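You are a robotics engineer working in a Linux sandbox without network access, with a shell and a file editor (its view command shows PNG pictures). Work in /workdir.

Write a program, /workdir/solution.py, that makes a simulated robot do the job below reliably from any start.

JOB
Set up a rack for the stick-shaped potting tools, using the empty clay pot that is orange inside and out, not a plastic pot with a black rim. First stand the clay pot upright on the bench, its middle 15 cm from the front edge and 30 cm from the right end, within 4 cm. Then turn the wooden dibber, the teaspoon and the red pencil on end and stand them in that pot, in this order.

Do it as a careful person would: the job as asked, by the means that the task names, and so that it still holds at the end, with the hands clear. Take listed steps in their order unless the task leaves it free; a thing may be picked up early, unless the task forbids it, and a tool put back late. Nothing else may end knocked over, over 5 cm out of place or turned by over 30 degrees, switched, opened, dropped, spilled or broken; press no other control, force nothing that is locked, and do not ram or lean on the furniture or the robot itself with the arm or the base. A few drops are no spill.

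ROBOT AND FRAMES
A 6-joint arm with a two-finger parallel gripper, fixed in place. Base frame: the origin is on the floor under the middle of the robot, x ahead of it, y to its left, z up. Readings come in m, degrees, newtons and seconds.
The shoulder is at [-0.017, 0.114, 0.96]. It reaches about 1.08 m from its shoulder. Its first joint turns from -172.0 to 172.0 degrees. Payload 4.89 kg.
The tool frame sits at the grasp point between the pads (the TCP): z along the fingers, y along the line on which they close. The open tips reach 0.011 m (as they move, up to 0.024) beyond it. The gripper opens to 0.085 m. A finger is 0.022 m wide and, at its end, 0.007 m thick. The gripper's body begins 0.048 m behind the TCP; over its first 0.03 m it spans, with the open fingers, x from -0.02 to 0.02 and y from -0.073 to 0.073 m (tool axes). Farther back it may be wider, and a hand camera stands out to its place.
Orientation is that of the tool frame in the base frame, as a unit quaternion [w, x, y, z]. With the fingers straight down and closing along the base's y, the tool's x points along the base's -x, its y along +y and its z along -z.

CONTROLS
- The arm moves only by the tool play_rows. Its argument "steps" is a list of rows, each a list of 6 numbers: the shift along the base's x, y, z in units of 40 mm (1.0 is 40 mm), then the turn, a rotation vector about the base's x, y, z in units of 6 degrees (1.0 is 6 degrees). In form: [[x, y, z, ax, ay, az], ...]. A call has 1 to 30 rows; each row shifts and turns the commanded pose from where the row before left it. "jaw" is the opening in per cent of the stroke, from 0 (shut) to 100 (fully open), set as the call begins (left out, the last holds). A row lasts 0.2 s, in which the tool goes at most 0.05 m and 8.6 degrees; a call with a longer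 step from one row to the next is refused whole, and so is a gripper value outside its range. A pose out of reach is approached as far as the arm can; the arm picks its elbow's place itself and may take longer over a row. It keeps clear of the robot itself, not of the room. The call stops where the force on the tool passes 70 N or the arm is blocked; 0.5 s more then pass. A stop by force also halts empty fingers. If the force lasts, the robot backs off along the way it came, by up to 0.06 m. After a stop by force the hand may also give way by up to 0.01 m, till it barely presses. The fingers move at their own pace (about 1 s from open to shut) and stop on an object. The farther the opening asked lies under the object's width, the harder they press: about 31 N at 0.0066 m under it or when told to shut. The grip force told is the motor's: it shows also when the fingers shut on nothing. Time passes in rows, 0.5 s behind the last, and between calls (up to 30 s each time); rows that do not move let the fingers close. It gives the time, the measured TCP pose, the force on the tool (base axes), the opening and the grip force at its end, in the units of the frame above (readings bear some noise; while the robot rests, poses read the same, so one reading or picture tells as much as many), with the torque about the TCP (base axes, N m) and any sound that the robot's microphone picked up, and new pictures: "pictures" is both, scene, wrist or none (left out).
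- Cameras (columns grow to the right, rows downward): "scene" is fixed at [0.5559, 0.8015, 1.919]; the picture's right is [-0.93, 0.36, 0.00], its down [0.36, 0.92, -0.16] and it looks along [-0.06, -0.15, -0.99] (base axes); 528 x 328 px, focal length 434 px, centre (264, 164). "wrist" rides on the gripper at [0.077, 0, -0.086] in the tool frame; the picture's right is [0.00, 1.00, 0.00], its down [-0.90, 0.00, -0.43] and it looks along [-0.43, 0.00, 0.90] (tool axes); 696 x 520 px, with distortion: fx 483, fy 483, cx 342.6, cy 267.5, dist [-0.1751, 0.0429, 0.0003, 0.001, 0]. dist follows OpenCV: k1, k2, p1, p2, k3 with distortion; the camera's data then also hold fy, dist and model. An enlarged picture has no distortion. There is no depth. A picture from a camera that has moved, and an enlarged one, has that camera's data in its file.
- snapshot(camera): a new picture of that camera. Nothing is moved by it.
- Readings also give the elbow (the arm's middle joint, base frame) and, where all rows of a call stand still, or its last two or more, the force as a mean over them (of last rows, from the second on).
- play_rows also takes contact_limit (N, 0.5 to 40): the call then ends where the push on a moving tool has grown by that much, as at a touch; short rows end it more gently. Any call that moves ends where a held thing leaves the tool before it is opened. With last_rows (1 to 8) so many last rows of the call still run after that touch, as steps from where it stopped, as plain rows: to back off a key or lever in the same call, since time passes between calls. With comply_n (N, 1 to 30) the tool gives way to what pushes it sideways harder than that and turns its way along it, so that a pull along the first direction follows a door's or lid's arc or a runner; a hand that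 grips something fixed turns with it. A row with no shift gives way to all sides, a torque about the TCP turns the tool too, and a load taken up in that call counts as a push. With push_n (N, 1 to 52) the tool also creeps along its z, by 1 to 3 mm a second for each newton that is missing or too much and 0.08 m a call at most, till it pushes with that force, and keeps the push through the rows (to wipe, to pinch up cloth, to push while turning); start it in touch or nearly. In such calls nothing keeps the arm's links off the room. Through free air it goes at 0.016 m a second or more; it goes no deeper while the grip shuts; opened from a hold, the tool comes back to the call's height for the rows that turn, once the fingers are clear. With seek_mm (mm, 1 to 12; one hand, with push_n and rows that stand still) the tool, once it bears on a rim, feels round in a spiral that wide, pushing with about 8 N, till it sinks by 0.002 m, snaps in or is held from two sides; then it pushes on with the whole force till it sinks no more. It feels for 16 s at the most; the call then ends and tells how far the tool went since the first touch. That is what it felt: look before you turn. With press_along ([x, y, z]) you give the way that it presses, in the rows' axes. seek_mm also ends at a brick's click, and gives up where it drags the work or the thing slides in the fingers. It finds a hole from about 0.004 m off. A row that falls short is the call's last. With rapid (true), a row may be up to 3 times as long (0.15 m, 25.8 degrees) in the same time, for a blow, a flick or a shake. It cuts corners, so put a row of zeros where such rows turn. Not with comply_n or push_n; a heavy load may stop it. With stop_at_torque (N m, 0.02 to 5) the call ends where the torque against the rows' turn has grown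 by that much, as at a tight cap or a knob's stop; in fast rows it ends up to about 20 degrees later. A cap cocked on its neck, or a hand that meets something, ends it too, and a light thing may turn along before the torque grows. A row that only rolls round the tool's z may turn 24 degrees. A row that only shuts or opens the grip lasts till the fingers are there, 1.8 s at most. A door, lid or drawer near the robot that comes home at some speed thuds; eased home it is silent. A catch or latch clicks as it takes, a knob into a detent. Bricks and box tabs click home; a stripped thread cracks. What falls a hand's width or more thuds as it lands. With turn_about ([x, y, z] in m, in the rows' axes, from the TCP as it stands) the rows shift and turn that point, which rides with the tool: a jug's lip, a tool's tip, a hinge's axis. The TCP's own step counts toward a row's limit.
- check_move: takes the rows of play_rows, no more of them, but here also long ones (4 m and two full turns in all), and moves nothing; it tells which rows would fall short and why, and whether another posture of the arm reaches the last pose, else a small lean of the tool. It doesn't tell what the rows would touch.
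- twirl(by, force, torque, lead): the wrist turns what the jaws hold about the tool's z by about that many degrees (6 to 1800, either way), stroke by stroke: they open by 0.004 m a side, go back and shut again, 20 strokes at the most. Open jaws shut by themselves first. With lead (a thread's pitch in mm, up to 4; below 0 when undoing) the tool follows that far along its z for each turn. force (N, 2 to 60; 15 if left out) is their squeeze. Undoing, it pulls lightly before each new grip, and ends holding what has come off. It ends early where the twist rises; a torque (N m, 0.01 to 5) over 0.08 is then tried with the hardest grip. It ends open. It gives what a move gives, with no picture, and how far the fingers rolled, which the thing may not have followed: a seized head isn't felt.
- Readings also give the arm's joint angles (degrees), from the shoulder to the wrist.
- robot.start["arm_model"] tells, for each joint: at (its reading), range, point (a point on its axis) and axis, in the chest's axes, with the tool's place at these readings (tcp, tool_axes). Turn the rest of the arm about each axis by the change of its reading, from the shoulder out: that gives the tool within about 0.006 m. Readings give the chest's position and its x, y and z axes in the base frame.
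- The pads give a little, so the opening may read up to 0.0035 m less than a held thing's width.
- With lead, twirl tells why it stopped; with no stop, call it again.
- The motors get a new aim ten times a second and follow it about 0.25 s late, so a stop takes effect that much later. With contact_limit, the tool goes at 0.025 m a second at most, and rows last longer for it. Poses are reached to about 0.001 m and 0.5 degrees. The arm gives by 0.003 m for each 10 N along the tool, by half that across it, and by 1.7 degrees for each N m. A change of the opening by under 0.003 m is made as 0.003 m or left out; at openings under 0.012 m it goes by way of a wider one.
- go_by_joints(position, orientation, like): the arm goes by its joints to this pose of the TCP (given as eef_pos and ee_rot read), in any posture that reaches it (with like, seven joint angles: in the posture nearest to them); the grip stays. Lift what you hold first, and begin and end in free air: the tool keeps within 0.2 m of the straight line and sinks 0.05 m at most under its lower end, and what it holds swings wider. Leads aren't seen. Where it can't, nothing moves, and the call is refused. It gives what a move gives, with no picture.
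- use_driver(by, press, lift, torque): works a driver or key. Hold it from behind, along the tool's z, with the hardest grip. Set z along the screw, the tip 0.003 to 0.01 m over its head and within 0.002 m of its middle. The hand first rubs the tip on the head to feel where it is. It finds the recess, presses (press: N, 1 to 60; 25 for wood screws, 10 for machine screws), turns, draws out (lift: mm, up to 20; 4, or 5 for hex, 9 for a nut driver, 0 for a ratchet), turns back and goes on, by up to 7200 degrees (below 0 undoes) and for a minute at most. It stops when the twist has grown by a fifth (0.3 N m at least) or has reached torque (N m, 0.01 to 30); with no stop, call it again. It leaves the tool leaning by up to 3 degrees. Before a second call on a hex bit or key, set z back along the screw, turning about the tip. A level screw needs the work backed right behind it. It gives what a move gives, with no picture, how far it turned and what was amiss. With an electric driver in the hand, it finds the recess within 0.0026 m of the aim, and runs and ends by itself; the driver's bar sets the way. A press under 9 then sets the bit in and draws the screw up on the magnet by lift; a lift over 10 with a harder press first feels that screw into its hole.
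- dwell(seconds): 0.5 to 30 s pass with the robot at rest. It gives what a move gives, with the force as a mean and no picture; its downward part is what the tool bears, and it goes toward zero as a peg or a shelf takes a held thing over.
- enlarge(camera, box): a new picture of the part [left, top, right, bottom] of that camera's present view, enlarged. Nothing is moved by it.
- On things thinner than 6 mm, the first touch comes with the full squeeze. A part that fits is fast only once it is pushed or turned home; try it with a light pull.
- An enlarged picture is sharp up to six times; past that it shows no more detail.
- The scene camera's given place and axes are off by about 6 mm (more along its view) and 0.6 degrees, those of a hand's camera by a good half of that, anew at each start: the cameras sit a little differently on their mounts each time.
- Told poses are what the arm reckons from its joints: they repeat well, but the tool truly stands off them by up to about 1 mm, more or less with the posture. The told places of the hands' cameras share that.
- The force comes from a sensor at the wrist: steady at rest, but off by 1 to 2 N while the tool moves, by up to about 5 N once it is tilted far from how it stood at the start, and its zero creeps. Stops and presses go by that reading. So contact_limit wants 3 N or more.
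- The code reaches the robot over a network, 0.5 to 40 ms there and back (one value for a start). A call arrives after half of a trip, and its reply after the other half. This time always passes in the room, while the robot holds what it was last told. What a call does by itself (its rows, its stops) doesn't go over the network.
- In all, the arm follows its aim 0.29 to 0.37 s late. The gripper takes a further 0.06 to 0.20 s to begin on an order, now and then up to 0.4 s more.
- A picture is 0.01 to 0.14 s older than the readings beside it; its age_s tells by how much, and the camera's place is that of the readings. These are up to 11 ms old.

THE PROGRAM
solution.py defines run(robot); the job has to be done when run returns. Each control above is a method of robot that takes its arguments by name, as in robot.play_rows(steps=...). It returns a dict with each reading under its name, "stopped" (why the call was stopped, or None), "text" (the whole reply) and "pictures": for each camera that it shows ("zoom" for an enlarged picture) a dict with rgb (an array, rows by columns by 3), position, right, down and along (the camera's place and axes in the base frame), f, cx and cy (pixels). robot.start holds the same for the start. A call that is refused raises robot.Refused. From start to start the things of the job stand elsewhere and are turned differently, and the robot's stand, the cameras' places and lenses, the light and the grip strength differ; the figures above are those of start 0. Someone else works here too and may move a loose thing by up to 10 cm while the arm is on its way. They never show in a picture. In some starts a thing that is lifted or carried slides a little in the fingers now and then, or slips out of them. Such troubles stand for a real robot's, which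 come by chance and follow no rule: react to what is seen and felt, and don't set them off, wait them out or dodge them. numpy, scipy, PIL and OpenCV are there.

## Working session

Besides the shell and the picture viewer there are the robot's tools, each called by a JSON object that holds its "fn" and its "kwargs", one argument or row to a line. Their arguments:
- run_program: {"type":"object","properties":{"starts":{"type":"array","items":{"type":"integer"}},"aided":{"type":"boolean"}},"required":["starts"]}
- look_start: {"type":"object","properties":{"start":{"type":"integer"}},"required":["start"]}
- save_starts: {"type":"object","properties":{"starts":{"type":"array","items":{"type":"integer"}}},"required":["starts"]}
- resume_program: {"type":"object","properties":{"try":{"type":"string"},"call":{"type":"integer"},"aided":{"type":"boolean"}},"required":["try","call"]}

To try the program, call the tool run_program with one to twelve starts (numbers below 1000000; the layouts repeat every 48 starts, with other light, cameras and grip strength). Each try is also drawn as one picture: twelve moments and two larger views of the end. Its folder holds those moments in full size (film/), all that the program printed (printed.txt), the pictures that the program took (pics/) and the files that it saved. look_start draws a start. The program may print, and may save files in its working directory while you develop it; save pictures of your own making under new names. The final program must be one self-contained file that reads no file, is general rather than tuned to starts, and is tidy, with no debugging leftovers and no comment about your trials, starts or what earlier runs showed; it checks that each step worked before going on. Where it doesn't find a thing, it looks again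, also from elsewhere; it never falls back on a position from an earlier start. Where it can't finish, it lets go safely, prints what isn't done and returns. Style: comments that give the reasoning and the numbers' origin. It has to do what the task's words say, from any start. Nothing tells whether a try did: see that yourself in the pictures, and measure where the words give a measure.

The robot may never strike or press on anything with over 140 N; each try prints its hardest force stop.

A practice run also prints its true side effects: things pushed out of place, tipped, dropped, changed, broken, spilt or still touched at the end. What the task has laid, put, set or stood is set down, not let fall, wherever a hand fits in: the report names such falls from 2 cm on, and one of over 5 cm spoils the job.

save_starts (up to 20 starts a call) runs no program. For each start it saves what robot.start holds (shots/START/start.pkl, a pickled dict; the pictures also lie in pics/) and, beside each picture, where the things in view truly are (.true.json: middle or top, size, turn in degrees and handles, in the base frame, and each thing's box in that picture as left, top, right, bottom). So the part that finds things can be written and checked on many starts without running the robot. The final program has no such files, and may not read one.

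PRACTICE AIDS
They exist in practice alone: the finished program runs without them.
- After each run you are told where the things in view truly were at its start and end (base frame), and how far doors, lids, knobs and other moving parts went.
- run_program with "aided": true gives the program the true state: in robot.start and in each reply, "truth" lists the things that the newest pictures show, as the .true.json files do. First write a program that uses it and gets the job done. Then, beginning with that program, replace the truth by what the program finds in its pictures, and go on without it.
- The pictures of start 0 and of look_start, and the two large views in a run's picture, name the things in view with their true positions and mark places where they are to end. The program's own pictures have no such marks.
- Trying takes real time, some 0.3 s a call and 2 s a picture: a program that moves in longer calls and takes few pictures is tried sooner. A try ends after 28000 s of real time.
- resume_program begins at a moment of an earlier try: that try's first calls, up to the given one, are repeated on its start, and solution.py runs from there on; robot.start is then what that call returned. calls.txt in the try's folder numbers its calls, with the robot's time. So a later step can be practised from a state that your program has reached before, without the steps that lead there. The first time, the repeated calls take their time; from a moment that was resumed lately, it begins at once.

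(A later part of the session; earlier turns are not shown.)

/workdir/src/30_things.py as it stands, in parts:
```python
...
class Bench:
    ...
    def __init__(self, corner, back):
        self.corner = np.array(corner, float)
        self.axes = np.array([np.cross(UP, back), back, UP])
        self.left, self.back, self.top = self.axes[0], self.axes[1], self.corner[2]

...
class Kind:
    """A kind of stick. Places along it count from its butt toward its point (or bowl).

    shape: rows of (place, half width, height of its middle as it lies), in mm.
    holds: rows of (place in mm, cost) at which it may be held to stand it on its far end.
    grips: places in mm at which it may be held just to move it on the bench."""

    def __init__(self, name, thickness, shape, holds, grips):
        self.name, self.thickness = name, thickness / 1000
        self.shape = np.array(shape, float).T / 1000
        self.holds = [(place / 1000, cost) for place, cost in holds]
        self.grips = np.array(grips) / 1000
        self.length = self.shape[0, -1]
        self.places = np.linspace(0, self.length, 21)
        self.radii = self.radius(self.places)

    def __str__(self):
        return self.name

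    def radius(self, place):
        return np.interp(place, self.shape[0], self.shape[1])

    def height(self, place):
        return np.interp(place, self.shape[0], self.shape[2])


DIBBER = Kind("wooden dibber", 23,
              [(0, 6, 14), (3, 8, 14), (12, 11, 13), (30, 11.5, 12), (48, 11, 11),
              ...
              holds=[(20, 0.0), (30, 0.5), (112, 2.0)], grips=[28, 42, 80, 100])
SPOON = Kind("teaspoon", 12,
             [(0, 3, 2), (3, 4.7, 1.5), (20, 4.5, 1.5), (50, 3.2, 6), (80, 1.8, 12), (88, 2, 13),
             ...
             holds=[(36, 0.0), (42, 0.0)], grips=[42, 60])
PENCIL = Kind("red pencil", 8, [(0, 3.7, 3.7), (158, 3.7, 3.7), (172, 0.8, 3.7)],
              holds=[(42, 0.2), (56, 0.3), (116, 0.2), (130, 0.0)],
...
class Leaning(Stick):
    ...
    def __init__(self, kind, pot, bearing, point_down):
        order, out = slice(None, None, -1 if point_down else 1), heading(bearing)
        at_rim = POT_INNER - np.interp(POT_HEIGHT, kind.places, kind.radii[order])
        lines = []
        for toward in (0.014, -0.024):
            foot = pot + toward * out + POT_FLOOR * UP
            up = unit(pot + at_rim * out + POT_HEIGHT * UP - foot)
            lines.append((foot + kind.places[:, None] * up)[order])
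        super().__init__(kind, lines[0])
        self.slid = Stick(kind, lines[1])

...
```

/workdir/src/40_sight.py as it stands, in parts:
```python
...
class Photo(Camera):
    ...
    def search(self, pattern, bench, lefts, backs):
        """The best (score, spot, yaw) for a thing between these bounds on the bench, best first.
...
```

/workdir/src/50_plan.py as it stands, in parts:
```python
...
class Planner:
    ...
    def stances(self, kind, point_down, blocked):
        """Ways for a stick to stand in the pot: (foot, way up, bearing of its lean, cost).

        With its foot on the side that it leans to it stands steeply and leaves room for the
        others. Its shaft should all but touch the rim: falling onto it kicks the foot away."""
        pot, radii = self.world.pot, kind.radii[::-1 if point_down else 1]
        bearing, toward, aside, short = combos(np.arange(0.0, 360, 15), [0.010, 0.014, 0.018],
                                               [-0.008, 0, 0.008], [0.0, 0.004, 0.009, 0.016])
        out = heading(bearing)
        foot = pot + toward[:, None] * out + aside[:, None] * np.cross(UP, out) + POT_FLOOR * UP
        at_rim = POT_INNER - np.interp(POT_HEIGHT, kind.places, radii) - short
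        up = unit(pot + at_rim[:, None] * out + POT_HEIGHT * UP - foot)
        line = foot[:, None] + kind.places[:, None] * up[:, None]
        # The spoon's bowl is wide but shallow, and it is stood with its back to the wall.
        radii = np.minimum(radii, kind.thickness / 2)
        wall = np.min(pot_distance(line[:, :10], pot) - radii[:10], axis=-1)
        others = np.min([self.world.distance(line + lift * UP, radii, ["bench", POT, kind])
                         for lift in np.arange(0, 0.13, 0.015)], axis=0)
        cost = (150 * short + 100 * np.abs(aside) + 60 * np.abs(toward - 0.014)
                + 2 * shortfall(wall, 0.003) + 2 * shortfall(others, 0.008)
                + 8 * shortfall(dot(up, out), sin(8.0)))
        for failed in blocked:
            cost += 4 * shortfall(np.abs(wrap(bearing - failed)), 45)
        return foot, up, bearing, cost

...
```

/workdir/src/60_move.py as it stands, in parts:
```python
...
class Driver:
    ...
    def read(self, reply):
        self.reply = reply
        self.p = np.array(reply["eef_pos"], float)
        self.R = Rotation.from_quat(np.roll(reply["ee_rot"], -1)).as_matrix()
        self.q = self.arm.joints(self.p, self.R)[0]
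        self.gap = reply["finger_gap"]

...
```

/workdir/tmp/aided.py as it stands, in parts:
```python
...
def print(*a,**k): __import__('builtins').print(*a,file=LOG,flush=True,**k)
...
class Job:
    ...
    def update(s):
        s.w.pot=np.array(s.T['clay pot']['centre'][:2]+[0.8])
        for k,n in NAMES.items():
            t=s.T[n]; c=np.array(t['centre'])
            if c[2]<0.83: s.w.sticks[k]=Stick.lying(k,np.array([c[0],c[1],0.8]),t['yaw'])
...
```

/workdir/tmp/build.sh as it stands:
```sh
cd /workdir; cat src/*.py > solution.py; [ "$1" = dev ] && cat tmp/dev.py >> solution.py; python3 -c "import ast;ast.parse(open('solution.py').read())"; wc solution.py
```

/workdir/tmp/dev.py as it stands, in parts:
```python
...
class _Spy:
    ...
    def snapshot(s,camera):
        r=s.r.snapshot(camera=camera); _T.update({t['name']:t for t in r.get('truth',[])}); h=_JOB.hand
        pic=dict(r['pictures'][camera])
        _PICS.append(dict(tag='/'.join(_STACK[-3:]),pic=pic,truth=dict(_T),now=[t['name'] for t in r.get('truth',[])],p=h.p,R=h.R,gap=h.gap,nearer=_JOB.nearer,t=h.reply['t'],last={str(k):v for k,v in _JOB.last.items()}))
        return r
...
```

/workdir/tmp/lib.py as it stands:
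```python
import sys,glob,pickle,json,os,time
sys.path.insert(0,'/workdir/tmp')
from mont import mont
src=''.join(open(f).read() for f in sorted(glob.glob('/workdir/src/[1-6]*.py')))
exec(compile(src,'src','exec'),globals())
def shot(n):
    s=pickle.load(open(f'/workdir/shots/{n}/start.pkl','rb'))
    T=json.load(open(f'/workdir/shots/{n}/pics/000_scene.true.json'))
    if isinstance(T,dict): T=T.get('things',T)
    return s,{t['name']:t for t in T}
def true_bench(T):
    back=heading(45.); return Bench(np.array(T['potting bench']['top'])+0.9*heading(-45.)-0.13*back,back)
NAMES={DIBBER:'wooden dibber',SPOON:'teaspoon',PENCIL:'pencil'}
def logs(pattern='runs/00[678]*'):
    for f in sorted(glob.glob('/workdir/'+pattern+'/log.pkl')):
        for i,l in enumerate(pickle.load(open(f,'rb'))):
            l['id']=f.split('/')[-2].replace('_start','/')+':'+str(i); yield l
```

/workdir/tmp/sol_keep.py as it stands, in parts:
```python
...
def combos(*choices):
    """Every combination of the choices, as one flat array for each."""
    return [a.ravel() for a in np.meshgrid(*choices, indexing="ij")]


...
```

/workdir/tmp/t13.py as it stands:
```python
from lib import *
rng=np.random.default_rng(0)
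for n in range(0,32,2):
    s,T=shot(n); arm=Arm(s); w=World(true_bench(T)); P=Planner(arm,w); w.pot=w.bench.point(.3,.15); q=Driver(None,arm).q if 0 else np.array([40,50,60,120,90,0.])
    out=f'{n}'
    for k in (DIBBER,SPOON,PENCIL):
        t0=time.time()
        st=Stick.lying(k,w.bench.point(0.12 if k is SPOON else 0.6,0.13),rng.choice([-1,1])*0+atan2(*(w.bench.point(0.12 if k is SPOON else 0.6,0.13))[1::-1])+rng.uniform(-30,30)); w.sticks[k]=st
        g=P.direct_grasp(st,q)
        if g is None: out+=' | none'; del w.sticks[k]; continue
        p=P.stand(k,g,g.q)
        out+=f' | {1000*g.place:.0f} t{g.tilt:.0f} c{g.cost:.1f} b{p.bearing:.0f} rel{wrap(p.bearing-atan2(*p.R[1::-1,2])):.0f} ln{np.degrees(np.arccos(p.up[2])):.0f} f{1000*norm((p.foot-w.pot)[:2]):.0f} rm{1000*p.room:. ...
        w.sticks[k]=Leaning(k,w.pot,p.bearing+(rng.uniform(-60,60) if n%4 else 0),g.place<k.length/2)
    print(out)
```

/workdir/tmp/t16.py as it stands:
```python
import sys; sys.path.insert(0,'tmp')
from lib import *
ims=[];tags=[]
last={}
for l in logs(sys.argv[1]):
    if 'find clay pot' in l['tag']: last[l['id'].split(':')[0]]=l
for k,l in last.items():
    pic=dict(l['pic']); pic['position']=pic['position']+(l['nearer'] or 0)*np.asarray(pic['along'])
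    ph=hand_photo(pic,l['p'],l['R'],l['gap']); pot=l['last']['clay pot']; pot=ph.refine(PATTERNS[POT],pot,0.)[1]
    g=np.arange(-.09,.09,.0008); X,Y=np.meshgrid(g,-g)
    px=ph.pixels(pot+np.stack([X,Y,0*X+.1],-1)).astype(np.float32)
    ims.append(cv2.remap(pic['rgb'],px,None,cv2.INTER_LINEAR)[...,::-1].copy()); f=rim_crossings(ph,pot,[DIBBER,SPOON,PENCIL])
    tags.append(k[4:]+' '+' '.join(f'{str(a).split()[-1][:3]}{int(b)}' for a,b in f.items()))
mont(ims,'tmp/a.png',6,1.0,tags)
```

{"fn": "run_program", "kwargs": {
  "starts": [20,14,10,11,12,16,18,19],
  "aided": true
}}

```text
start 20: the program ran to its end; ended at 347 s after 171 calls; force stops 0; side effects: none; picture: runs/014_start20/film.png
truly, at the start (base frame, m): clay pot middle [0.631, 0.791, 0.85], turned 141.0 degrees; potting bench top [0.325, 0.962, 0.8], turned -45.0 degrees; wooden dibber middle [0.424, 0.9, 0.81], turned -170.0 degrees; teaspoon middle [0.926, 0.408, 0.807], turned -173.0 degrees; pencil middle [0.478, 0.72, 0.804], turned -124.0 degrees
truly, at the end (base frame, m): clay pot middle [0.763, 0.55, 0.85], turned 138.0 degrees; potting bench top [0.325, 0.962, 0.8], turned -45.0 degrees; wooden dibber middle [0.745, 0.541, 0.867], turned 176.0 degrees; teaspoon middle [0.769, 0.555, 0.876], turned 98.0 degrees; pencil middle [0.773, 0.578, 0.877], turned 45.0 degrees; spray head middle [0.864, 0.816, 0.896], turned -45.0 degrees; mister nozzle middle [0.832, 0.849, 0.974], turned to 90.0 degrees (shut 0.0, open 90.0); mister trigger middle [0.837, 0.843, 0.933], turned to -0.0 degrees (shut 0.0, open 20.0)
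truly, parts that move: mister nozzle turns from 0 (shut) to 90 (open) degrees: 90 at the start, 90 to 90 on the way, 90 at the end; mister trigger turns from 0 (shut) to 20 (open) degrees: -0 at the start, -0 to -0 on the way, -0 at the end; cloth drawer slides from 0 (shut) to 300 (open) mm: 0 at the start, 0 to 0 on the way, 0 at the end; propagator switch turns from -12 (shut) to 12 (open) degrees: -12 at the start, -12 to -12 on the way, -12 at the end; label drawer slides from 0 (shut) to 300 (open) mm: 0 at the start, 0 to 0 on the way, 0 at the end; thermostat dial turns from -90 (shut) to 90 (open) degrees: -90 at the start, -90 to -90 on the way, -90 at the end
The clay pot is in its place, with the dibber, the teaspoon and the pencil in it.
5 troubles: 41s carry_pot/shut_on clay pot: the fingers did not shut on the clay pot | 135s fetch teaspoon/lay: stopped in row 9: SLIP | 192s pick teaspoon/shut_on teaspoon: the fingers did not shut on the teaspoon | 211s stand_stick teaspoon/pick teaspoon: stopped in row 5: SLIP | 283s stand_stick red pencil/pick red pencil: stopped in row

start 14: the program ran to its end; ended at 291 s after 135 calls; force stops 0; side effects: none; picture: runs/014_start14/film.png
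truly, at the start (base frame, m): clay pot middle [0.567, 0.71, 0.85], turned -45.0 degrees; potting bench top [0.29, 0.926, 0.8], turned -45.0 degrees; wooden dibber middle [0.358, 0.905, 0.81], turned -78.0 degrees; teaspoon middle [0.824, 0.278, 0.807], turned -178.0 degrees; pencil middle [0.472, 0.791, 0.804], turned 26.0 degrees
truly, at the end (base frame, m): clay pot middle [0.731, 0.509, 0.85], turned -49.0 degrees; potting bench top [0.29, 0.926, 0.8], turned -45.0 degrees; wooden dibber middle [0.759, 0.494, 0.876], turned -30.0 degrees; teaspoon middle [0.766, 0.528, 0.874], turned -150.0 degrees; pencil middle [0.733, 0.534, 0.875], turned -100.0 degrees; spray head middle [0.829, 0.781, 0.896], turned -45.0 degrees; pot saucer middle [0.909, 0.612, 0.812], turned -45.0 degrees; mister nozzle middle [0.796, 0.813, 0.974], turned to 90.0 degrees (shut 0.0, open 90.0); heated propagator plug middle [1.039, 0.481, 0.848], turned -45.0 degrees; mister trigger middle [0.802, 0.808, 0.933], turned to -0.0 degrees (shut 0.0, open 20.0); plant mister middle [0.833, 0.776, 0.868], turned -45.0 degrees; cloth drawer middle [0.708, 0.595, 0.689], slid to 0.0 (shut 0.0, open 0.3); heated propagator cord middle [1.047, 0.546, 0.812]
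truly, parts that move: mister nozzle turns from 0 (shut) to 90 (open) degrees: 90 at the start, 90 to 90 on the way, 90 at the end; mister trigger turns from 0 (shut) to 20 (open) degrees: -0 at the start, -0 to -0 on the way, -0 at the end; cloth drawer slides from 0 (shut) to 300 (open) mm: 0 at the start, 0 to 0 on the way, 0 at the end; label drawer slides from 0 (shut) to 300 (open) mm: 0 at the start, 0 to 0 on the way, 0 at the end; thermostat dial turns from -90 (shut) to 90 (open) degrees: -90 at the start, -90 to -90 on the way, -90 at the end
The clay pot is in its place, with the dibber, the teaspoon and the pencil in it.
4 troubles: 42s carry_pot/shut_on clay pot: the fingers did not shut on the clay pot | 185s stand_stick red pencil/pick red pencil: the red pencil has slipped out of the fi | 210s stand_stick red pencil/pick red pencil: stopped in row 6: SLIP | 240s stand_stick red pencil/insert: stopped in row 19: SLIP

start 10: the program ran to its end; ended at 187 s after 83 calls; force stops 0; side effects: none; picture: runs/014_start10/film.png
truly, at the start (base frame, m): clay pot middle [0.651, 0.658, 0.85], turned -139.0 degrees; potting bench top [0.255, 0.962, 0.8], turned -45.0 degrees; wooden dibber middle [0.258, 0.985, 0.81], turned -40.0 degrees; teaspoon middle [0.835, 0.39, 0.807], turned 108.0 degrees; pencil middle [0.381, 0.824, 0.804], turned 48.0 degrees
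truly, at the end (base frame, m): clay pot middle [0.693, 0.548, 0.85], turned -138.0 degrees; potting bench top [0.255, 0.962, 0.8], turned -45.0 degrees; wooden dibber middle [0.715, 0.523, 0.875], turned -27.0 degrees; teaspoon middle [0.728, 0.563, 0.873], turned 176.0 degrees; pencil middle [0.701, 0.573, 0.875], turned -121.0 degrees; spray head middle [0.793, 0.816, 0.896], turned -45.0 degrees; pot saucer middle [0.873, 0.647, 0.812], turned -45.0 degrees; mister nozzle middle [0.761, 0.849, 0.974], turned to 90.0 degrees (shut 0.0, open 90.0); heated propagator plug middle [1.004, 0.516, 0.848], turned -45.0 degrees; plant mister middle [0.798, 0.812, 0.868], turned -45.0 degrees; cloth drawer middle [0.673, 0.63, 0.689], slid to 0.0 (shut 0.0, open 0.3); heated propagator cord middle [1.011, 0.581, 0.812]
truly, parts that move: mister nozzle turns from 0 (shut) to 90 (open) degrees: 90 at the start, 90 to 90 on the way, 90 at the end; propagator switch turns from -12 (shut) to 12 (open) degrees: -12 at the start, -12 to -12 on the way, -12 at the end; cloth drawer slides from 0 (shut) to 300 (open) mm: 0 at the start, 0 to 0 on the way, 0 at the end; thermostat dial turns from -90 (shut) to 90 (open) degrees: -90 at the start, -90 to -90 on the way, -90 at the end
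The clay pot is in its place, with the dibber, the teaspoon and the pencil in it.
0 troubles:

start 11: the program ran to its end; ended at 219 s after 96 calls; force stops 0; side effects: none; picture: runs/014_start11/film.png
truly, at the start (base frame, m): clay pot middle [0.724, 0.662, 0.85], turned -94.0 degrees; potting bench top [0.29, 0.926, 0.8], turned -45.0 degrees; wooden dibber middle [0.344, 0.749, 0.81], turned -70.0 degrees; teaspoon middle [0.892, 0.315, 0.807], turned -135.0 degrees; pencil middle [0.583, 0.804, 0.804], turned -56.0 degrees
truly, at the end (base frame, m): clay pot middle [0.729, 0.515, 0.85], turned -93.0 degrees; potting bench top [0.29, 0.926, 0.8], turned -45.0 degrees; wooden dibber middle [0.716, 0.544, 0.875], turned -64.0 degrees; teaspoon middle [0.755, 0.543, 0.873], turned -113.0 degrees; pencil middle [0.754, 0.507, 0.876], turned -14.0 degrees; spray head middle [0.829, 0.781, 0.896], turned -45.0 degrees; pot saucer middle [0.909, 0.612, 0.812], turned -45.0 degrees; mister nozzle middle [0.796, 0.813, 0.974], turned to 90.0 degrees (shut 0.0, open 90.0); mister trigger middle [0.802, 0.808, 0.933], turned to -0.0 degrees (shut 0.0, open 20.0); heated propagator plug middle [1.039, 0.481, 0.848], turned -45.0 degrees; plant mister middle [0.833, 0.776, 0.868], turned -45.0 degrees; heated propagator cord middle [1.047, 0.546, 0.812]
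truly, parts that move: mister nozzle turns from 0 (shut) to 90 (open) degrees: 90 at the start, 90 to 90 on the way, 90 at the end; mister trigger turns from 0 (shut) to 20 (open) degrees: -0 at the start, -0 to -0 on the way, -0 at the end
The clay pot is in its place, with the dibber, the teaspoon and the pencil in it.
0 troubles:

start 12: the program ran to its end; ended at 214 s after 96 calls; force stops 0; side effects: none; picture: runs/014_start12/film.png
truly, at the start (base frame, m): clay pot middle [0.709, 0.672, 0.85], turned -125.0 degrees; potting bench top [0.29, 0.926, 0.8], turned -45.0 degrees; wooden dibber middle [0.158, 0.956, 0.81], turned -138.0 degrees; teaspoon middle [0.812, 0.289, 0.807], turned 102.0 degrees; pencil middle [0.489, 0.732, 0.804], turned 30.0 degrees
truly, at the end (base frame, m): clay pot middle [0.733, 0.509, 0.85], turned -128.0 degrees; potting bench top [0.29, 0.926, 0.8], turned -45.0 degrees; wooden dibber middle [0.723, 0.54, 0.875], turned 110.0 degrees; teaspoon middle [0.758, 0.539, 0.874], turned -114.0 degrees; pencil middle [0.757, 0.502, 0.875], turned 167.0 degrees; spray head middle [0.829, 0.781, 0.896], turned -45.0 degrees; mister nozzle middle [0.796, 0.813, 0.974], turned to 90.0 degrees (shut 0.0, open 90.0); pot saucer middle [0.909, 0.612, 0.812], turned -45.0 degrees; plant mister middle [0.833, 0.776, 0.868], turned -45.0 degrees; plant label middle [0.632, 0.845, 0.804], turned -35.0 degrees; heated propagator cord middle [1.047, 0.546, 0.812]
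truly, parts that move: mister nozzle turns from 0 (shut) to 90 (open) degrees: 90 at the start, 90 to 90 on the way, 90 at the end; propagator switch turns from -12 (shut) to 12 (open) degrees: -12 at the start, -12 to -12 on the way, -12 at the end; mister trigger turns from 0 (shut) to 20 (open) degrees: -0 at the start, -0 to -0 on the way, -0 at the end; label drawer slides from 0 (shut) to 300 (open) mm: 0 at the start, 0 to 0 on the way, 0 at the end; cloth drawer slides from 0 (shut) to 300 (open) mm: 0 at the start, 0 to 0 on the way, 0 at the end
The clay pot is in its place, with the dibber, the teaspoon and the pencil in it.
1 troubles: 71s stand_stick wooden dibber/pick wooden dibber: stopped in row 6: SLIP

start 16: the program ran to its end; ended at 188 s after 83 calls; force stops 0; side effects: none; picture: runs/014_start16/film.png
truly, at the start (base frame, m): clay pot middle [0.752, 0.709, 0.85], turned 7.0 degrees; potting bench top [0.325, 0.962, 0.8], turned -45.0 degrees; wooden dibber middle [0.368, 0.935, 0.81], turned -154.0 degrees; teaspoon middle [0.902, 0.397, 0.807], turned 84.0 degrees; pencil middle [0.597, 0.706, 0.804], turned 42.0 degrees
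truly, at the end (base frame, m): clay pot middle [0.767, 0.547, 0.85], turned 8.0 degrees; potting bench top [0.325, 0.962, 0.8], turned -45.0 degrees; wooden dibber middle [0.757, 0.579, 0.875], turned 109.0 degrees; teaspoon middle [0.799, 0.569, 0.874], turned -145.0 degrees; pencil middle [0.809, 0.534, 0.89], turned 161.0 degrees; spray head middle [0.864, 0.816, 0.896], turned -45.0 degrees; mister nozzle middle [0.832, 0.849, 0.974], turned to 90.0 degrees (shut 0.0, open 90.0); pot saucer middle [0.944, 0.647, 0.812], turned -45.0 degrees; plant mister middle [0.868, 0.812, 0.868], turned -45.0 degrees; plant label middle [0.668, 0.881, 0.804], turned -35.0 degrees; heated propagator cord middle [1.082, 0.581, 0.812]
truly, parts that move: mister nozzle turns from 0 (shut) to 90 (open) degrees: 90 at the start, 90 to 90 on the way, 90 at the end; propagator switch turns from -12 (shut) to 12 (open) degrees: -12 at the start, -12 to -12 on the way, -12 at the end; mister trigger turns from 0 (shut) to 20 (open) degrees: -0 at the start, -0 to -0 on the way, -0 at the end; propagator lid turns from 0 (shut) to 98 (open) degrees: -0 at the start, -0 to -0 on the way, -0 at the end; cloth drawer slides from 0 (shut) to 300 (open) mm: 0 at the start, 0 to 0 on the way, 0 at the end; label drawer slides from 0 (shut) to 300 (open) mm: 0 at the start, 0 to 0 on the way, 0 at the end
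The clay pot is in its place, with the dibber, the teaspoon and the pencil in it.
0 troubles:

start 18: the program ran to its end; ended at 251 s after 112 calls; force stops 0; side effects: none; picture: runs/014_start18/film.png
truly, at the start (base frame, m): clay pot middle [0.696, 0.593, 0.85], turned 138.0 degrees; potting bench top [0.325, 0.891, 0.8], turned -45.0 degrees; wooden dibber middle [0.473, 0.815, 0.81], turned 90.0 degrees; teaspoon middle [0.88, 0.359, 0.807], turned -70.0 degrees; pencil middle [0.573, 0.554, 0.804], turned 112.0 degrees
truly, at the end (base frame, m): clay pot middle [0.758, 0.485, 0.85], turned 135.0 degrees; potting bench top [0.325, 0.891, 0.8], turned -45.0 degrees; wooden dibber middle [0.779, 0.464, 0.874], turned 136.0 degrees; teaspoon middle [0.785, 0.504, 0.87], turned -176.0 degrees; pencil middle [0.758, 0.511, 0.875], turned -102.0 degrees; spray head middle [0.864, 0.745, 0.896], turned -45.0 degrees; pot saucer middle [0.944, 0.576, 0.812], turned -45.0 degrees; plant mister middle [0.868, 0.741, 0.868], turned -45.0 degrees; heated propagator plug middle [1.075, 0.445, 0.848], turned -45.0 degrees; heated propagator cord middle [1.082, 0.51, 0.812]
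truly, parts that move: propagator switch turns from -12 (shut) to 12 (open) degrees: -12 at the start, -12 to -12 on the way, -12 at the end; thermostat dial turns from -90 (shut) to 90 (open) degrees: -90 at the start, -90 to -90 on the way, -90 at the end; cloth drawer slides from 0 (shut) to 300 (open) mm: 0 at the start, 0 to 0 on the way, 0 at the end; propagator lid turns from 0 (shut) to 98 (open) degrees: -0 at the start, -0 to -0 on the way, -0 at the end; right vent slider slides from 0 (shut) to 10 (open) mm: 0 at the start, 0 to 0 on the way, 0 at the end
The clay pot is in its place, with the dibber, the teaspoon and the pencil in it.
1 troubles: 116s stand_stick teaspoon/insert: stopped in row 10: SLIP

start 19: the program ran to its end; ended at 235 s after 109 calls; force stops 0; side effects: none; picture: runs/014_start19/film.png
truly, at the start (base frame, m): clay pot middle [0.568, 0.78, 0.85], turned -13.0 degrees; potting bench top [0.29, 0.997, 0.8], turned -45.0 degrees; wooden dibber middle [0.268, 0.929, 0.81], turned -173.0 degrees; teaspoon middle [0.793, 0.385, 0.807], turned 33.0 degrees; pencil middle [0.417, 0.908, 0.804], turned 30.0 degrees
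truly, at the end (base frame, m): clay pot middle [0.728, 0.583, 0.85], turned -11.0 degrees; potting bench top [0.29, 0.997, 0.8], turned -45.0 degrees; wooden dibber middle [0.751, 0.561, 0.875], turned 144.0 degrees; teaspoon middle [0.762, 0.6, 0.873], turned -179.0 degrees; pencil middle [0.726, 0.609, 0.875], turned -94.0 degrees; spray head middle [0.829, 0.851, 0.896], turned -45.0 degrees; pot saucer middle [0.909, 0.682, 0.812], turned -45.0 degrees; plant mister middle [0.833, 0.847, 0.868], turned -45.0 degrees; cloth drawer middle [0.708, 0.665, 0.689], slid to 0.0 (shut 0.0, open 0.3); heated propagator plug middle [1.039, 0.552, 0.848], turned -45.0 degrees; duster middle [0.661, 0.715, 0.666], its own corners [[0.517, 0.708, 0.666], [0.662, 0.574, 0.667], [0.797, 0.72, 0.667], [0.652, 0.853, 0.667]], 100% lying open; plant label middle [0.632, 0.916, 0.804], turned -35.0 degrees
truly, parts that move: cloth drawer slides from 0 (shut) to 300 (open) mm: 0 at the start, 0 to 0 on the way, 0 at the end; propagator switch turns from -12 (shut) to 12 (open) degrees: -12 at the start, -12 to -12 on the way, -12 at the end; thermostat dial turns from -90 (shut) to 90 (open) degrees: -90 at the start, -90 to -90 on the way, -90 at the end; label drawer slides from 0 (shut) to 300 (open) mm: 0 at the start, 0 to 0 on the way, 0 at the end
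The clay pot is in its place, with the dibber, the teaspoon and the pencil in it.
2 troubles: 72s stand_stick wooden dibber/pick wooden dibber: stopped in row 6: SLIP | 95s stand_stick wooden dibber/insert: stopped in row 21: SLIP
```

```bash
cd /workdir && cat > tmp/t18.py <<'E'
import sys,re,glob
rows=[]
for f in sorted(glob.glob('runs/'+sys.argv[1]+'/log.txt')):
    L=open(f).read().split('\n'); cur=None
    for i,l in enumerate(L):
        m=re.search(r'pick (\w+ ?\w*) <cost=(\S+) place=(\S+) tilt=(\S+)',l)
        if m: cur=dict(k=m[1].split()[-1],place=m[3],tilt=m[4])
        m=re.search(r'->stand <cost=(\S+) bearing=(\S+)',l)
        if m: cur.update(cost=m[1],b=m[2]); cur.pop('dz',None)
        m=re.search(r'->feel (\w+) \[\S+ \S+ (\S+)\] gap (\S+)',l)
        if m and cur and 'b' in cur: cur.update(dz=round(1000*float(m[2])-15),gap=m[3])
        if '->check_pot' in l and cur and 'dz' in cur:
            m=re.search(cur['k']+r" \[\S+ \S+ (\S+)\] tilt (\S+)",l[l.index('nearer'):]); b=re.search(cur['k']+r"': '(\d+)",l)
            rows.append((cur['k'],cur['place'],cur['tilt'],cur['cost'],cur['dz'],cur['gap'],m and m[1],m and m[2],cur['b'],b and b[1],f.split('/')[1][1:].replace('_start','/'))); cur=None
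for r in sorted(rows,key=lambda r:(r[0],r[1],r[6] or '')):
    if r[0][:3] in sys.argv[2]: print(*r)
E
python3 tmp/t18.py '01[024]*' pen; python3 tmp/t16.py 'runs/014*'
```

```text
pencil 0.042 30.0 1.967 2 0.0075 0.875 69 105.0 108 10/2
pencil 0.042 10.0 3.345 4 0.0065 0.875 66 105.0 102 12/15
pencil 0.042 20.0 2.985 3 0.0064 0.875 100 120.0 120 12/21
pencil 0.042 20.0 2.438 1 0.0064 0.875 51 0.0 0 12/8
pencil 0.042 20.0 2.93 2 0.0068 0.875 59 75.0 66 14/10
pencil 0.042 20.0 2.986 -2 0.0063 0.875 63 345.0 346 14/12
pencil 0.042 20.0 2.774 2 0.0064 0.875 52 90.0 84 14/14
pencil 0.042 20.0 2.699 1 0.0068 0.875 60 90.0 86 14/18
pencil 0.042 30.0 2.042 2 0.0069 0.875 51 90.0 90 14/19
pencil 0.042 20.0 3.259 0 0.0076 0.876 53 90.0 86 10/1
pencil 0.042 20.0 2.391 0 0.0068 0.889 75 90.0 88 12/4
pencil 0.042 20.0 3.501 0 0.0067 0.89 74 75.0 74 10/9
pencil 0.042 20.0 3.296 1 0.0072 0.89 73 345.0 344 14/16
pencil 0.042 30.0 3.293 9 0.0077 0.891 77 105.0 100 12/5
pencil 0.13 -20.0 3.965 1 0.0076 0.876 51 90.0 94 10/6
pencil 0.13 -20.0 3.544 4 0.0064 0.876 53 90.0 94 12/17
pencil 0.13 -20.0 3.271 6 0.0075 0.876 51 345.0 358 12/25
pencil 0.13 -30.0 2.855 1 0.0076 0.876 51 345.0 344 14/11
pencil 0.13 -20.0 3.7 4 0.0076 0.877 58 75.0 58 14/20
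pencil 0.13 -10.0 5.538 5 0.0062 0.888 89 210.0 204 12/7
pencil 0.13 -20.0 3.215 -2 0.0075 0.89 74 315.0 318 10/13
pencil 0.13 -20.0 3.286 4 0.0076 0.89 73 255.0 268 12/28
pencil 0.13 -30.0 2.979 2 0.0072 0.89 73 90.0 92 12/3
```

View /workdir/tmp/a.png

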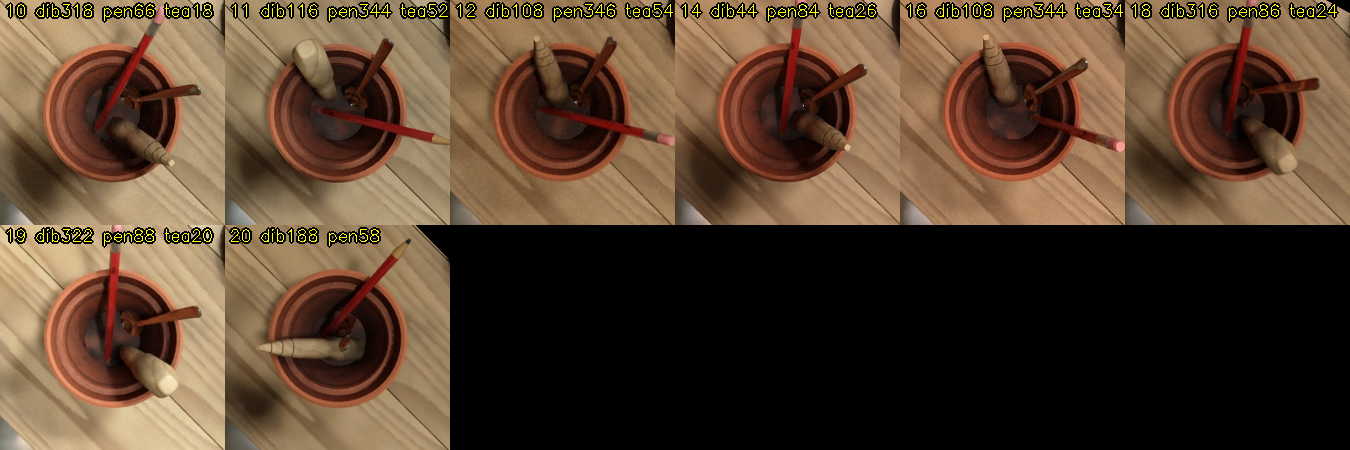

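```bash
cd /workdir && tail -12 runs/014_start10/calls.txt | tr '\n' ';'; tail -9 runs/014_start11/calls.txt | tr '\n' ';'; cat > solution.py <<'E'
import numpy as np
from scipy.spatial.transform import Rotation
def run(robot):
    def st(tag,r):
        t={t['name']:t for c in('scene','wrist') for t in robot.snapshot(camera=c)['truth']}.get('pencil')
        print(tag,r['force'],r['finger_gap'],t and t['centre'])
    r=robot.start; R=Rotation.from_quat(np.roll(r['ee_rot'],-1)).as_matrix()
    r=robot.play_rows(steps=[[0]*6]); st('contact',r)
    r=robot.play_rows(steps=[[0]*6],jaw=20.5); st('open',r)
    r=robot.dwell(seconds=2); st('wait',r)
    d=(-0.04*R[:,2]+[0,0,.01])/.04/8
    r=robot.play_rows(steps=[[*d,0,0,0]]*8); st('back',r)
    r=robot.dwell(seconds=5); st('wait',r)
E
```

```text
72 162.6 s play_rows;73 162.7 s snapshot;74 169.3 s play_rows;75 172.7 s play_rows;76 173.9 s play_rows;77 176.2 s play_rows;78 178.0 s play_rows;79 183.9 s play_rows;80 185.7 s play_rows;81 185.7 s snapshot;82 187.1 s play_rows;83 187.1 s snapshot;88 206.4 s play_rows;89 207.4 s play_rows;90 209.6 s play_rows;91 211.4 s play_rows;92 215.7 s play_rows;93 217.2 s play_rows;94 217.2 s snapshot;95 218.6 s play_rows;96 218.6 s snapshot;
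```

{"fn": "resume_program", "kwargs": {
  "try": "014_start11",
  "call": 88,
  "aided": true
}}

```text
start 11: the program ran to its end; ended at 219 s after 15 calls; force stops 0; side effects: none; picture: runs/015_start11/film.png
truly, at the start (base frame, m): clay pot middle [0.724, 0.662, 0.85], turned -94.0 degrees; potting bench top [0.29, 0.926, 0.8], turned -45.0 degrees; wooden dibber middle [0.344, 0.749, 0.81], turned -70.0 degrees; teaspoon middle [0.892, 0.315, 0.807], turned -135.0 degrees; pencil middle [0.583, 0.804, 0.804], turned -56.0 degrees
truly, at the end (base frame, m): clay pot middle [0.729, 0.515, 0.85], turned -93.0 degrees; potting bench top [0.29, 0.926, 0.8], turned -45.0 degrees; wooden dibber middle [0.716, 0.544, 0.875], turned -64.0 degrees; teaspoon middle [0.755, 0.543, 0.873], turned -113.0 degrees; pencil middle [0.754, 0.508, 0.876], turned -14.0 degrees; pot saucer middle [0.909, 0.612, 0.812], turned -45.0 degrees; spray head middle [0.829, 0.781, 0.896], turned -45.0 degrees; mister trigger middle [0.802, 0.808, 0.933], turned to -0.0 degrees (shut 0.0, open 20.0); mister nozzle middle [0.796, 0.813, 0.974], turned to 90.0 degrees (shut 0.0, open 90.0); plant mister middle [0.833, 0.776, 0.868], turned -45.0 degrees; heated propagator plug middle [1.039, 0.481, 0.848], turned -45.0 degrees; heated propagator cord middle [1.047, 0.546, 0.812]; propagator needle middle [1.012, 0.719, 0.832], turned to -18.3 degrees (shut -57.0, open 57.0); thermostat dial middle [1.066, 0.663, 0.842], turned to -90.0 degrees (shut -90.0, open 90.0); plant label middle [0.632, 0.845, 0.804], turned -35.0 degrees
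truly, parts that move: mister nozzle turns from 0 (shut) to 90 (open) degrees: 90 at the start, 90 to 90 on the way, 90 at the end; mister trigger turns from 0 (shut) to 20 (open) degrees: -0 at the start, -0 to -0 on the way, -0 at the end; cloth drawer slides from 0 (shut) to 300 (open) mm: 0 at the start, 0 to 0 on the way, 0 at the end; label drawer slides from 0 (shut) to 300 (open) mm: 0 at the start, 0 to 0 on the way, 0 at the end; propagator needle turns from -57 (shut) to 57 (open) degrees: -18.3 at the start, -18.3 to -18.3 on the way, -18.3 at the end; thermostat dial turns from -90 (shut) to 90 (open) degrees: -90 at the start, -90 to -90 on the way, -90 at the end
contact [1.8, -2.2, 0.1] 0.0076 [0.768, 0.506, 0.891]
open [2.0, -2.0, 0.2] 0.0168 [0.754, 0.508, 0.876]
wait [2.0, -1.9, 0.3] 0.0168 [0.754, 0.508, 0.876]
back [1.7, -2.5, -0.8] 0.0168 [0.754, 0.508, 0.876]
wait [1.7, -2.5, -0.8] 0.0168 [0.754, 0.508, 0.876]
```

```bash
cd /workdir && python3 - <<'E'
s=open('src/30_things.py').read()
s=s.replace('''    shape: rows of (place''','''    foot: how far from the pot's middle its foot is put, in mm; the floor's radius is 30.
    shape: rows of (place''')
s=s.replace('''    def __init__(self, name, thickness, shape, holds, grips):
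        self.name, self.thickness = name, thickness / 1000''','''    def __init__(self, name, thickness, foot, shape, holds, grips):
        self.name, self.thickness, self.foot = name, thickness / 1000, foot / 1000''')
s=s.replace('Kind("wooden dibber", 23,','Kind("wooden dibber", 23, 15,').replace('Kind("teaspoon", 12,','Kind("teaspoon", 12, 14,').replace('Kind("red pencil", 8, ','Kind("red pencil", 8, 23, ')
s=s.replace('for toward in (0.014, -0.024):','for toward in (kind.foot, -0.024):')
open('src/30_things.py','w').write(s)
s=open('src/50_plan.py').read()
s=s.replace('''        bearing, toward, aside, short = combos(np.arange(0.0, 360, 15), [0.010, 0.014, 0.018],
                                               [-0.008, 0, 0.008], [0.0, 0.004, 0.009, 0.016])''','''        bearing, toward, aside, short = combos(
            np.arange(0.0, 360, 15), kind.foot + np.array([-0.005, 0, 0.003]), [-0.008, 0, 0.008],
            [0.0, 0.004, 0.009, 0.016])''')
s=s.replace('60 * np.abs(toward - 0.014)','150 * np.abs(toward - kind.foot)')
open('src/50_plan.py','w').write(s)
E
python3 tmp/t18.py '01[024]*' dib,tea | awk '{printf "%s %s t%s dz%s z%s b%s/%s | ", substr($1,1,1),$2,$3,$5,$7,$9,$10}'; sed -i 's/^from lib/import sys; sys.path.insert(0,"tmp")\nfrom lib/' tmp/t13.py; python3 tmp/t13.py | head -8; sh tmp/build.sh dev
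```

```text
d 0.02 t20.0 dz-5 z0.874 b315.0/312 | d 0.02 t20.0 dz-1 z0.875 b105.0/96 | d 0.02 t30.0 dz5 z0.875 b330.0/330 | d 0.02 t20.0 dz-1 z0.875 b315.0/320 | d 0.02 t30.0 dz2 z0.875 b315.0/318 | d 0.02 t20.0 dz2 z0.875 b330.0/330 | d 0.02 t20.0 dz-1 z0.875 b315.0/314 | d 0.02 t30.0 dz0 z0.875 b135.0/134 | d 0.02 t10.0 dz3 z0.875 b120.0/116 | d 0.02 t20.0 dz2 z0.875 b315.0/318 | d 0.02 t20.0 dz0 z0.875 b315.0/320 | d 0.02 t40.0 dz7 z0.876 b120.0/124 | d 0.112 t-20.0 dz5 z0.865 b300.0/304 | d 0.112 t-40.0 dz-9 z0.875 b315.0/320 | d 0.112 t-30.0 dz0 z0.875 b315.0/320 | d 0.112 t-30.0 dz4 z0.875 b330.0/336 | d 0.112 t-40.0 dz3 z0.875 b315.0/318 | d 0.112 t-30.0 dz1 z0.875 b105.0/106 | d 0.112 t-30.0 dz1 z0.875 b105.0/110 | d 0.112 t-30.0 dz4 z0.875 b105.0/106 | d 0.112 t-30.0 dz4 z0.876 b300.0/302 | d 0.112 t-30.0 dz5 z0.876 b315.0/316 | d 0.112 t-30.0 dz4 z0.876 b315.0/316 | d 0.112 t-30.0 dz3 z0.876 b330.0/332 | t 0.03 t20.0 dz-1 z0.872 b60.0/50 | t 0.03 t20.0 dz1 z0.873 b30.0/34 | t 0.03 t10.0 dz-4 z0.873 b45.0/44 | t 0.03 t20.0 dz-1 z0.873 b30.0/22 | t 0.03 t20.0 dz-5 z0.873 b30.0/26 | t 0.03 t20.0 dz4 z0.873 b60.0/64 | t 0.03 t20.0 dz-4 z0.874 b45.0/40 | t 0.03 t20.0 dz0 z0.874 b45.0/42 | t 0.03 t20.0 dz-1 z0.874 b45.0/42 | t 0.03 t20.0 dz-3 z0.874 b15.0/14 | t 0.03 t40.0 dz1 z0.874 b75.0/66 | t 0.03 t20.0 dz-11 z0.874 b45.0/50 | t 0.03 t20.0 dz-3 z0.874 b30.0/28 | t 0.03 t20.0 dz-5 z0.874 b300.0/304 | t 0.03 t20.0 dz-1 z0.875 b30.0/None | t 0.036 t20.0 dz1 z0.87 b30.0/24 | t 0.036 t20.0 dz0 z0.873 b30.0/20 | t 0.036 t20.0 dz-2 z0.873 b45.0/50 | t 0.036 t20.0 dz-2 z0.873 b30.0/22 | t 0.036 t20.0 dz2 z0.874 b45.0/42 | t 0.036 t10.0 dz-1 z0.874 b30.0/28 | t 0.036 t30.0 dz-2 z0.874 b30.0/34 | t 0.042 t10.0 dz8 z0.872 b45.0/34 | 0 | 20 t20 c2.3 b90 rel0 ln10 f15 rm12 3s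 | 36 t20 c7.2 b15 rel-17 ln13 f17 rm4 3s | 42 t20 c2.9 b315 rel-34 ln12 f23 rm13 2s
2 | 20 t20 c2.4 b330 rel0 ln10 f15 rm12 3s | 36 t20 c6.7 b60 rel17 ln13 f17 rm4 2s | 42 t20 c3.6 b180 rel65 ln13 f24 rm12 2s
4 | 20 t20 c2.4 b90 rel0 ln10 f15 rm12 3s | 36 t20 c7.5 b15 rel-30 ln10 f19 rm7 2s | 42 t20 c3.0 b315 rel-34 ln12 f23 rm13 2s
6 | 20 t20 c2.4 b330 rel0 ln10 f15 rm12 3s | 36 t20 c7.0 b15 rel14 ln14 f19 rm4 2s | 42 t20 c2.9 b255 rel-50 ln12 f23 rm12 2s
8 | 20 t30 c2.3 b15 rel-0 ln12 f15 rm10 3s | 36 t10 c8.0 b90 rel16 ln13 f17 rm3 2s | 42 t20 c3.0 b150 rel34 ln12 f23 rm13 2s
10 | 20 t20 c2.4 b330 rel0 ln10 f15 rm12 3s | 36 t20 c6.7 b75 rel17 ln13 f17 rm4 2s | 42 t30 c3.4 b210 rel81 ln9 f23 rm12 2s
12 | 20 t20 c2.4 b330 rel0 ln10 f15 rm12 3s | 36 t20 c7.5 b45 rel30 ln10 f19 rm7 2s | 42 t20 c3.0 b105 rel34 ln12 f23 rm13 2s
14 | 20 t30 c2.3 b15 rel0 ln12 f15 rm10 2s | 36 t30 c6.1 b120 rel33 ln9 f17 rm8 2s | 42 t20 c3.7 b255 rel-122 ln9 f23 rm12 2s
 1434  8898 73030 solution.py
```

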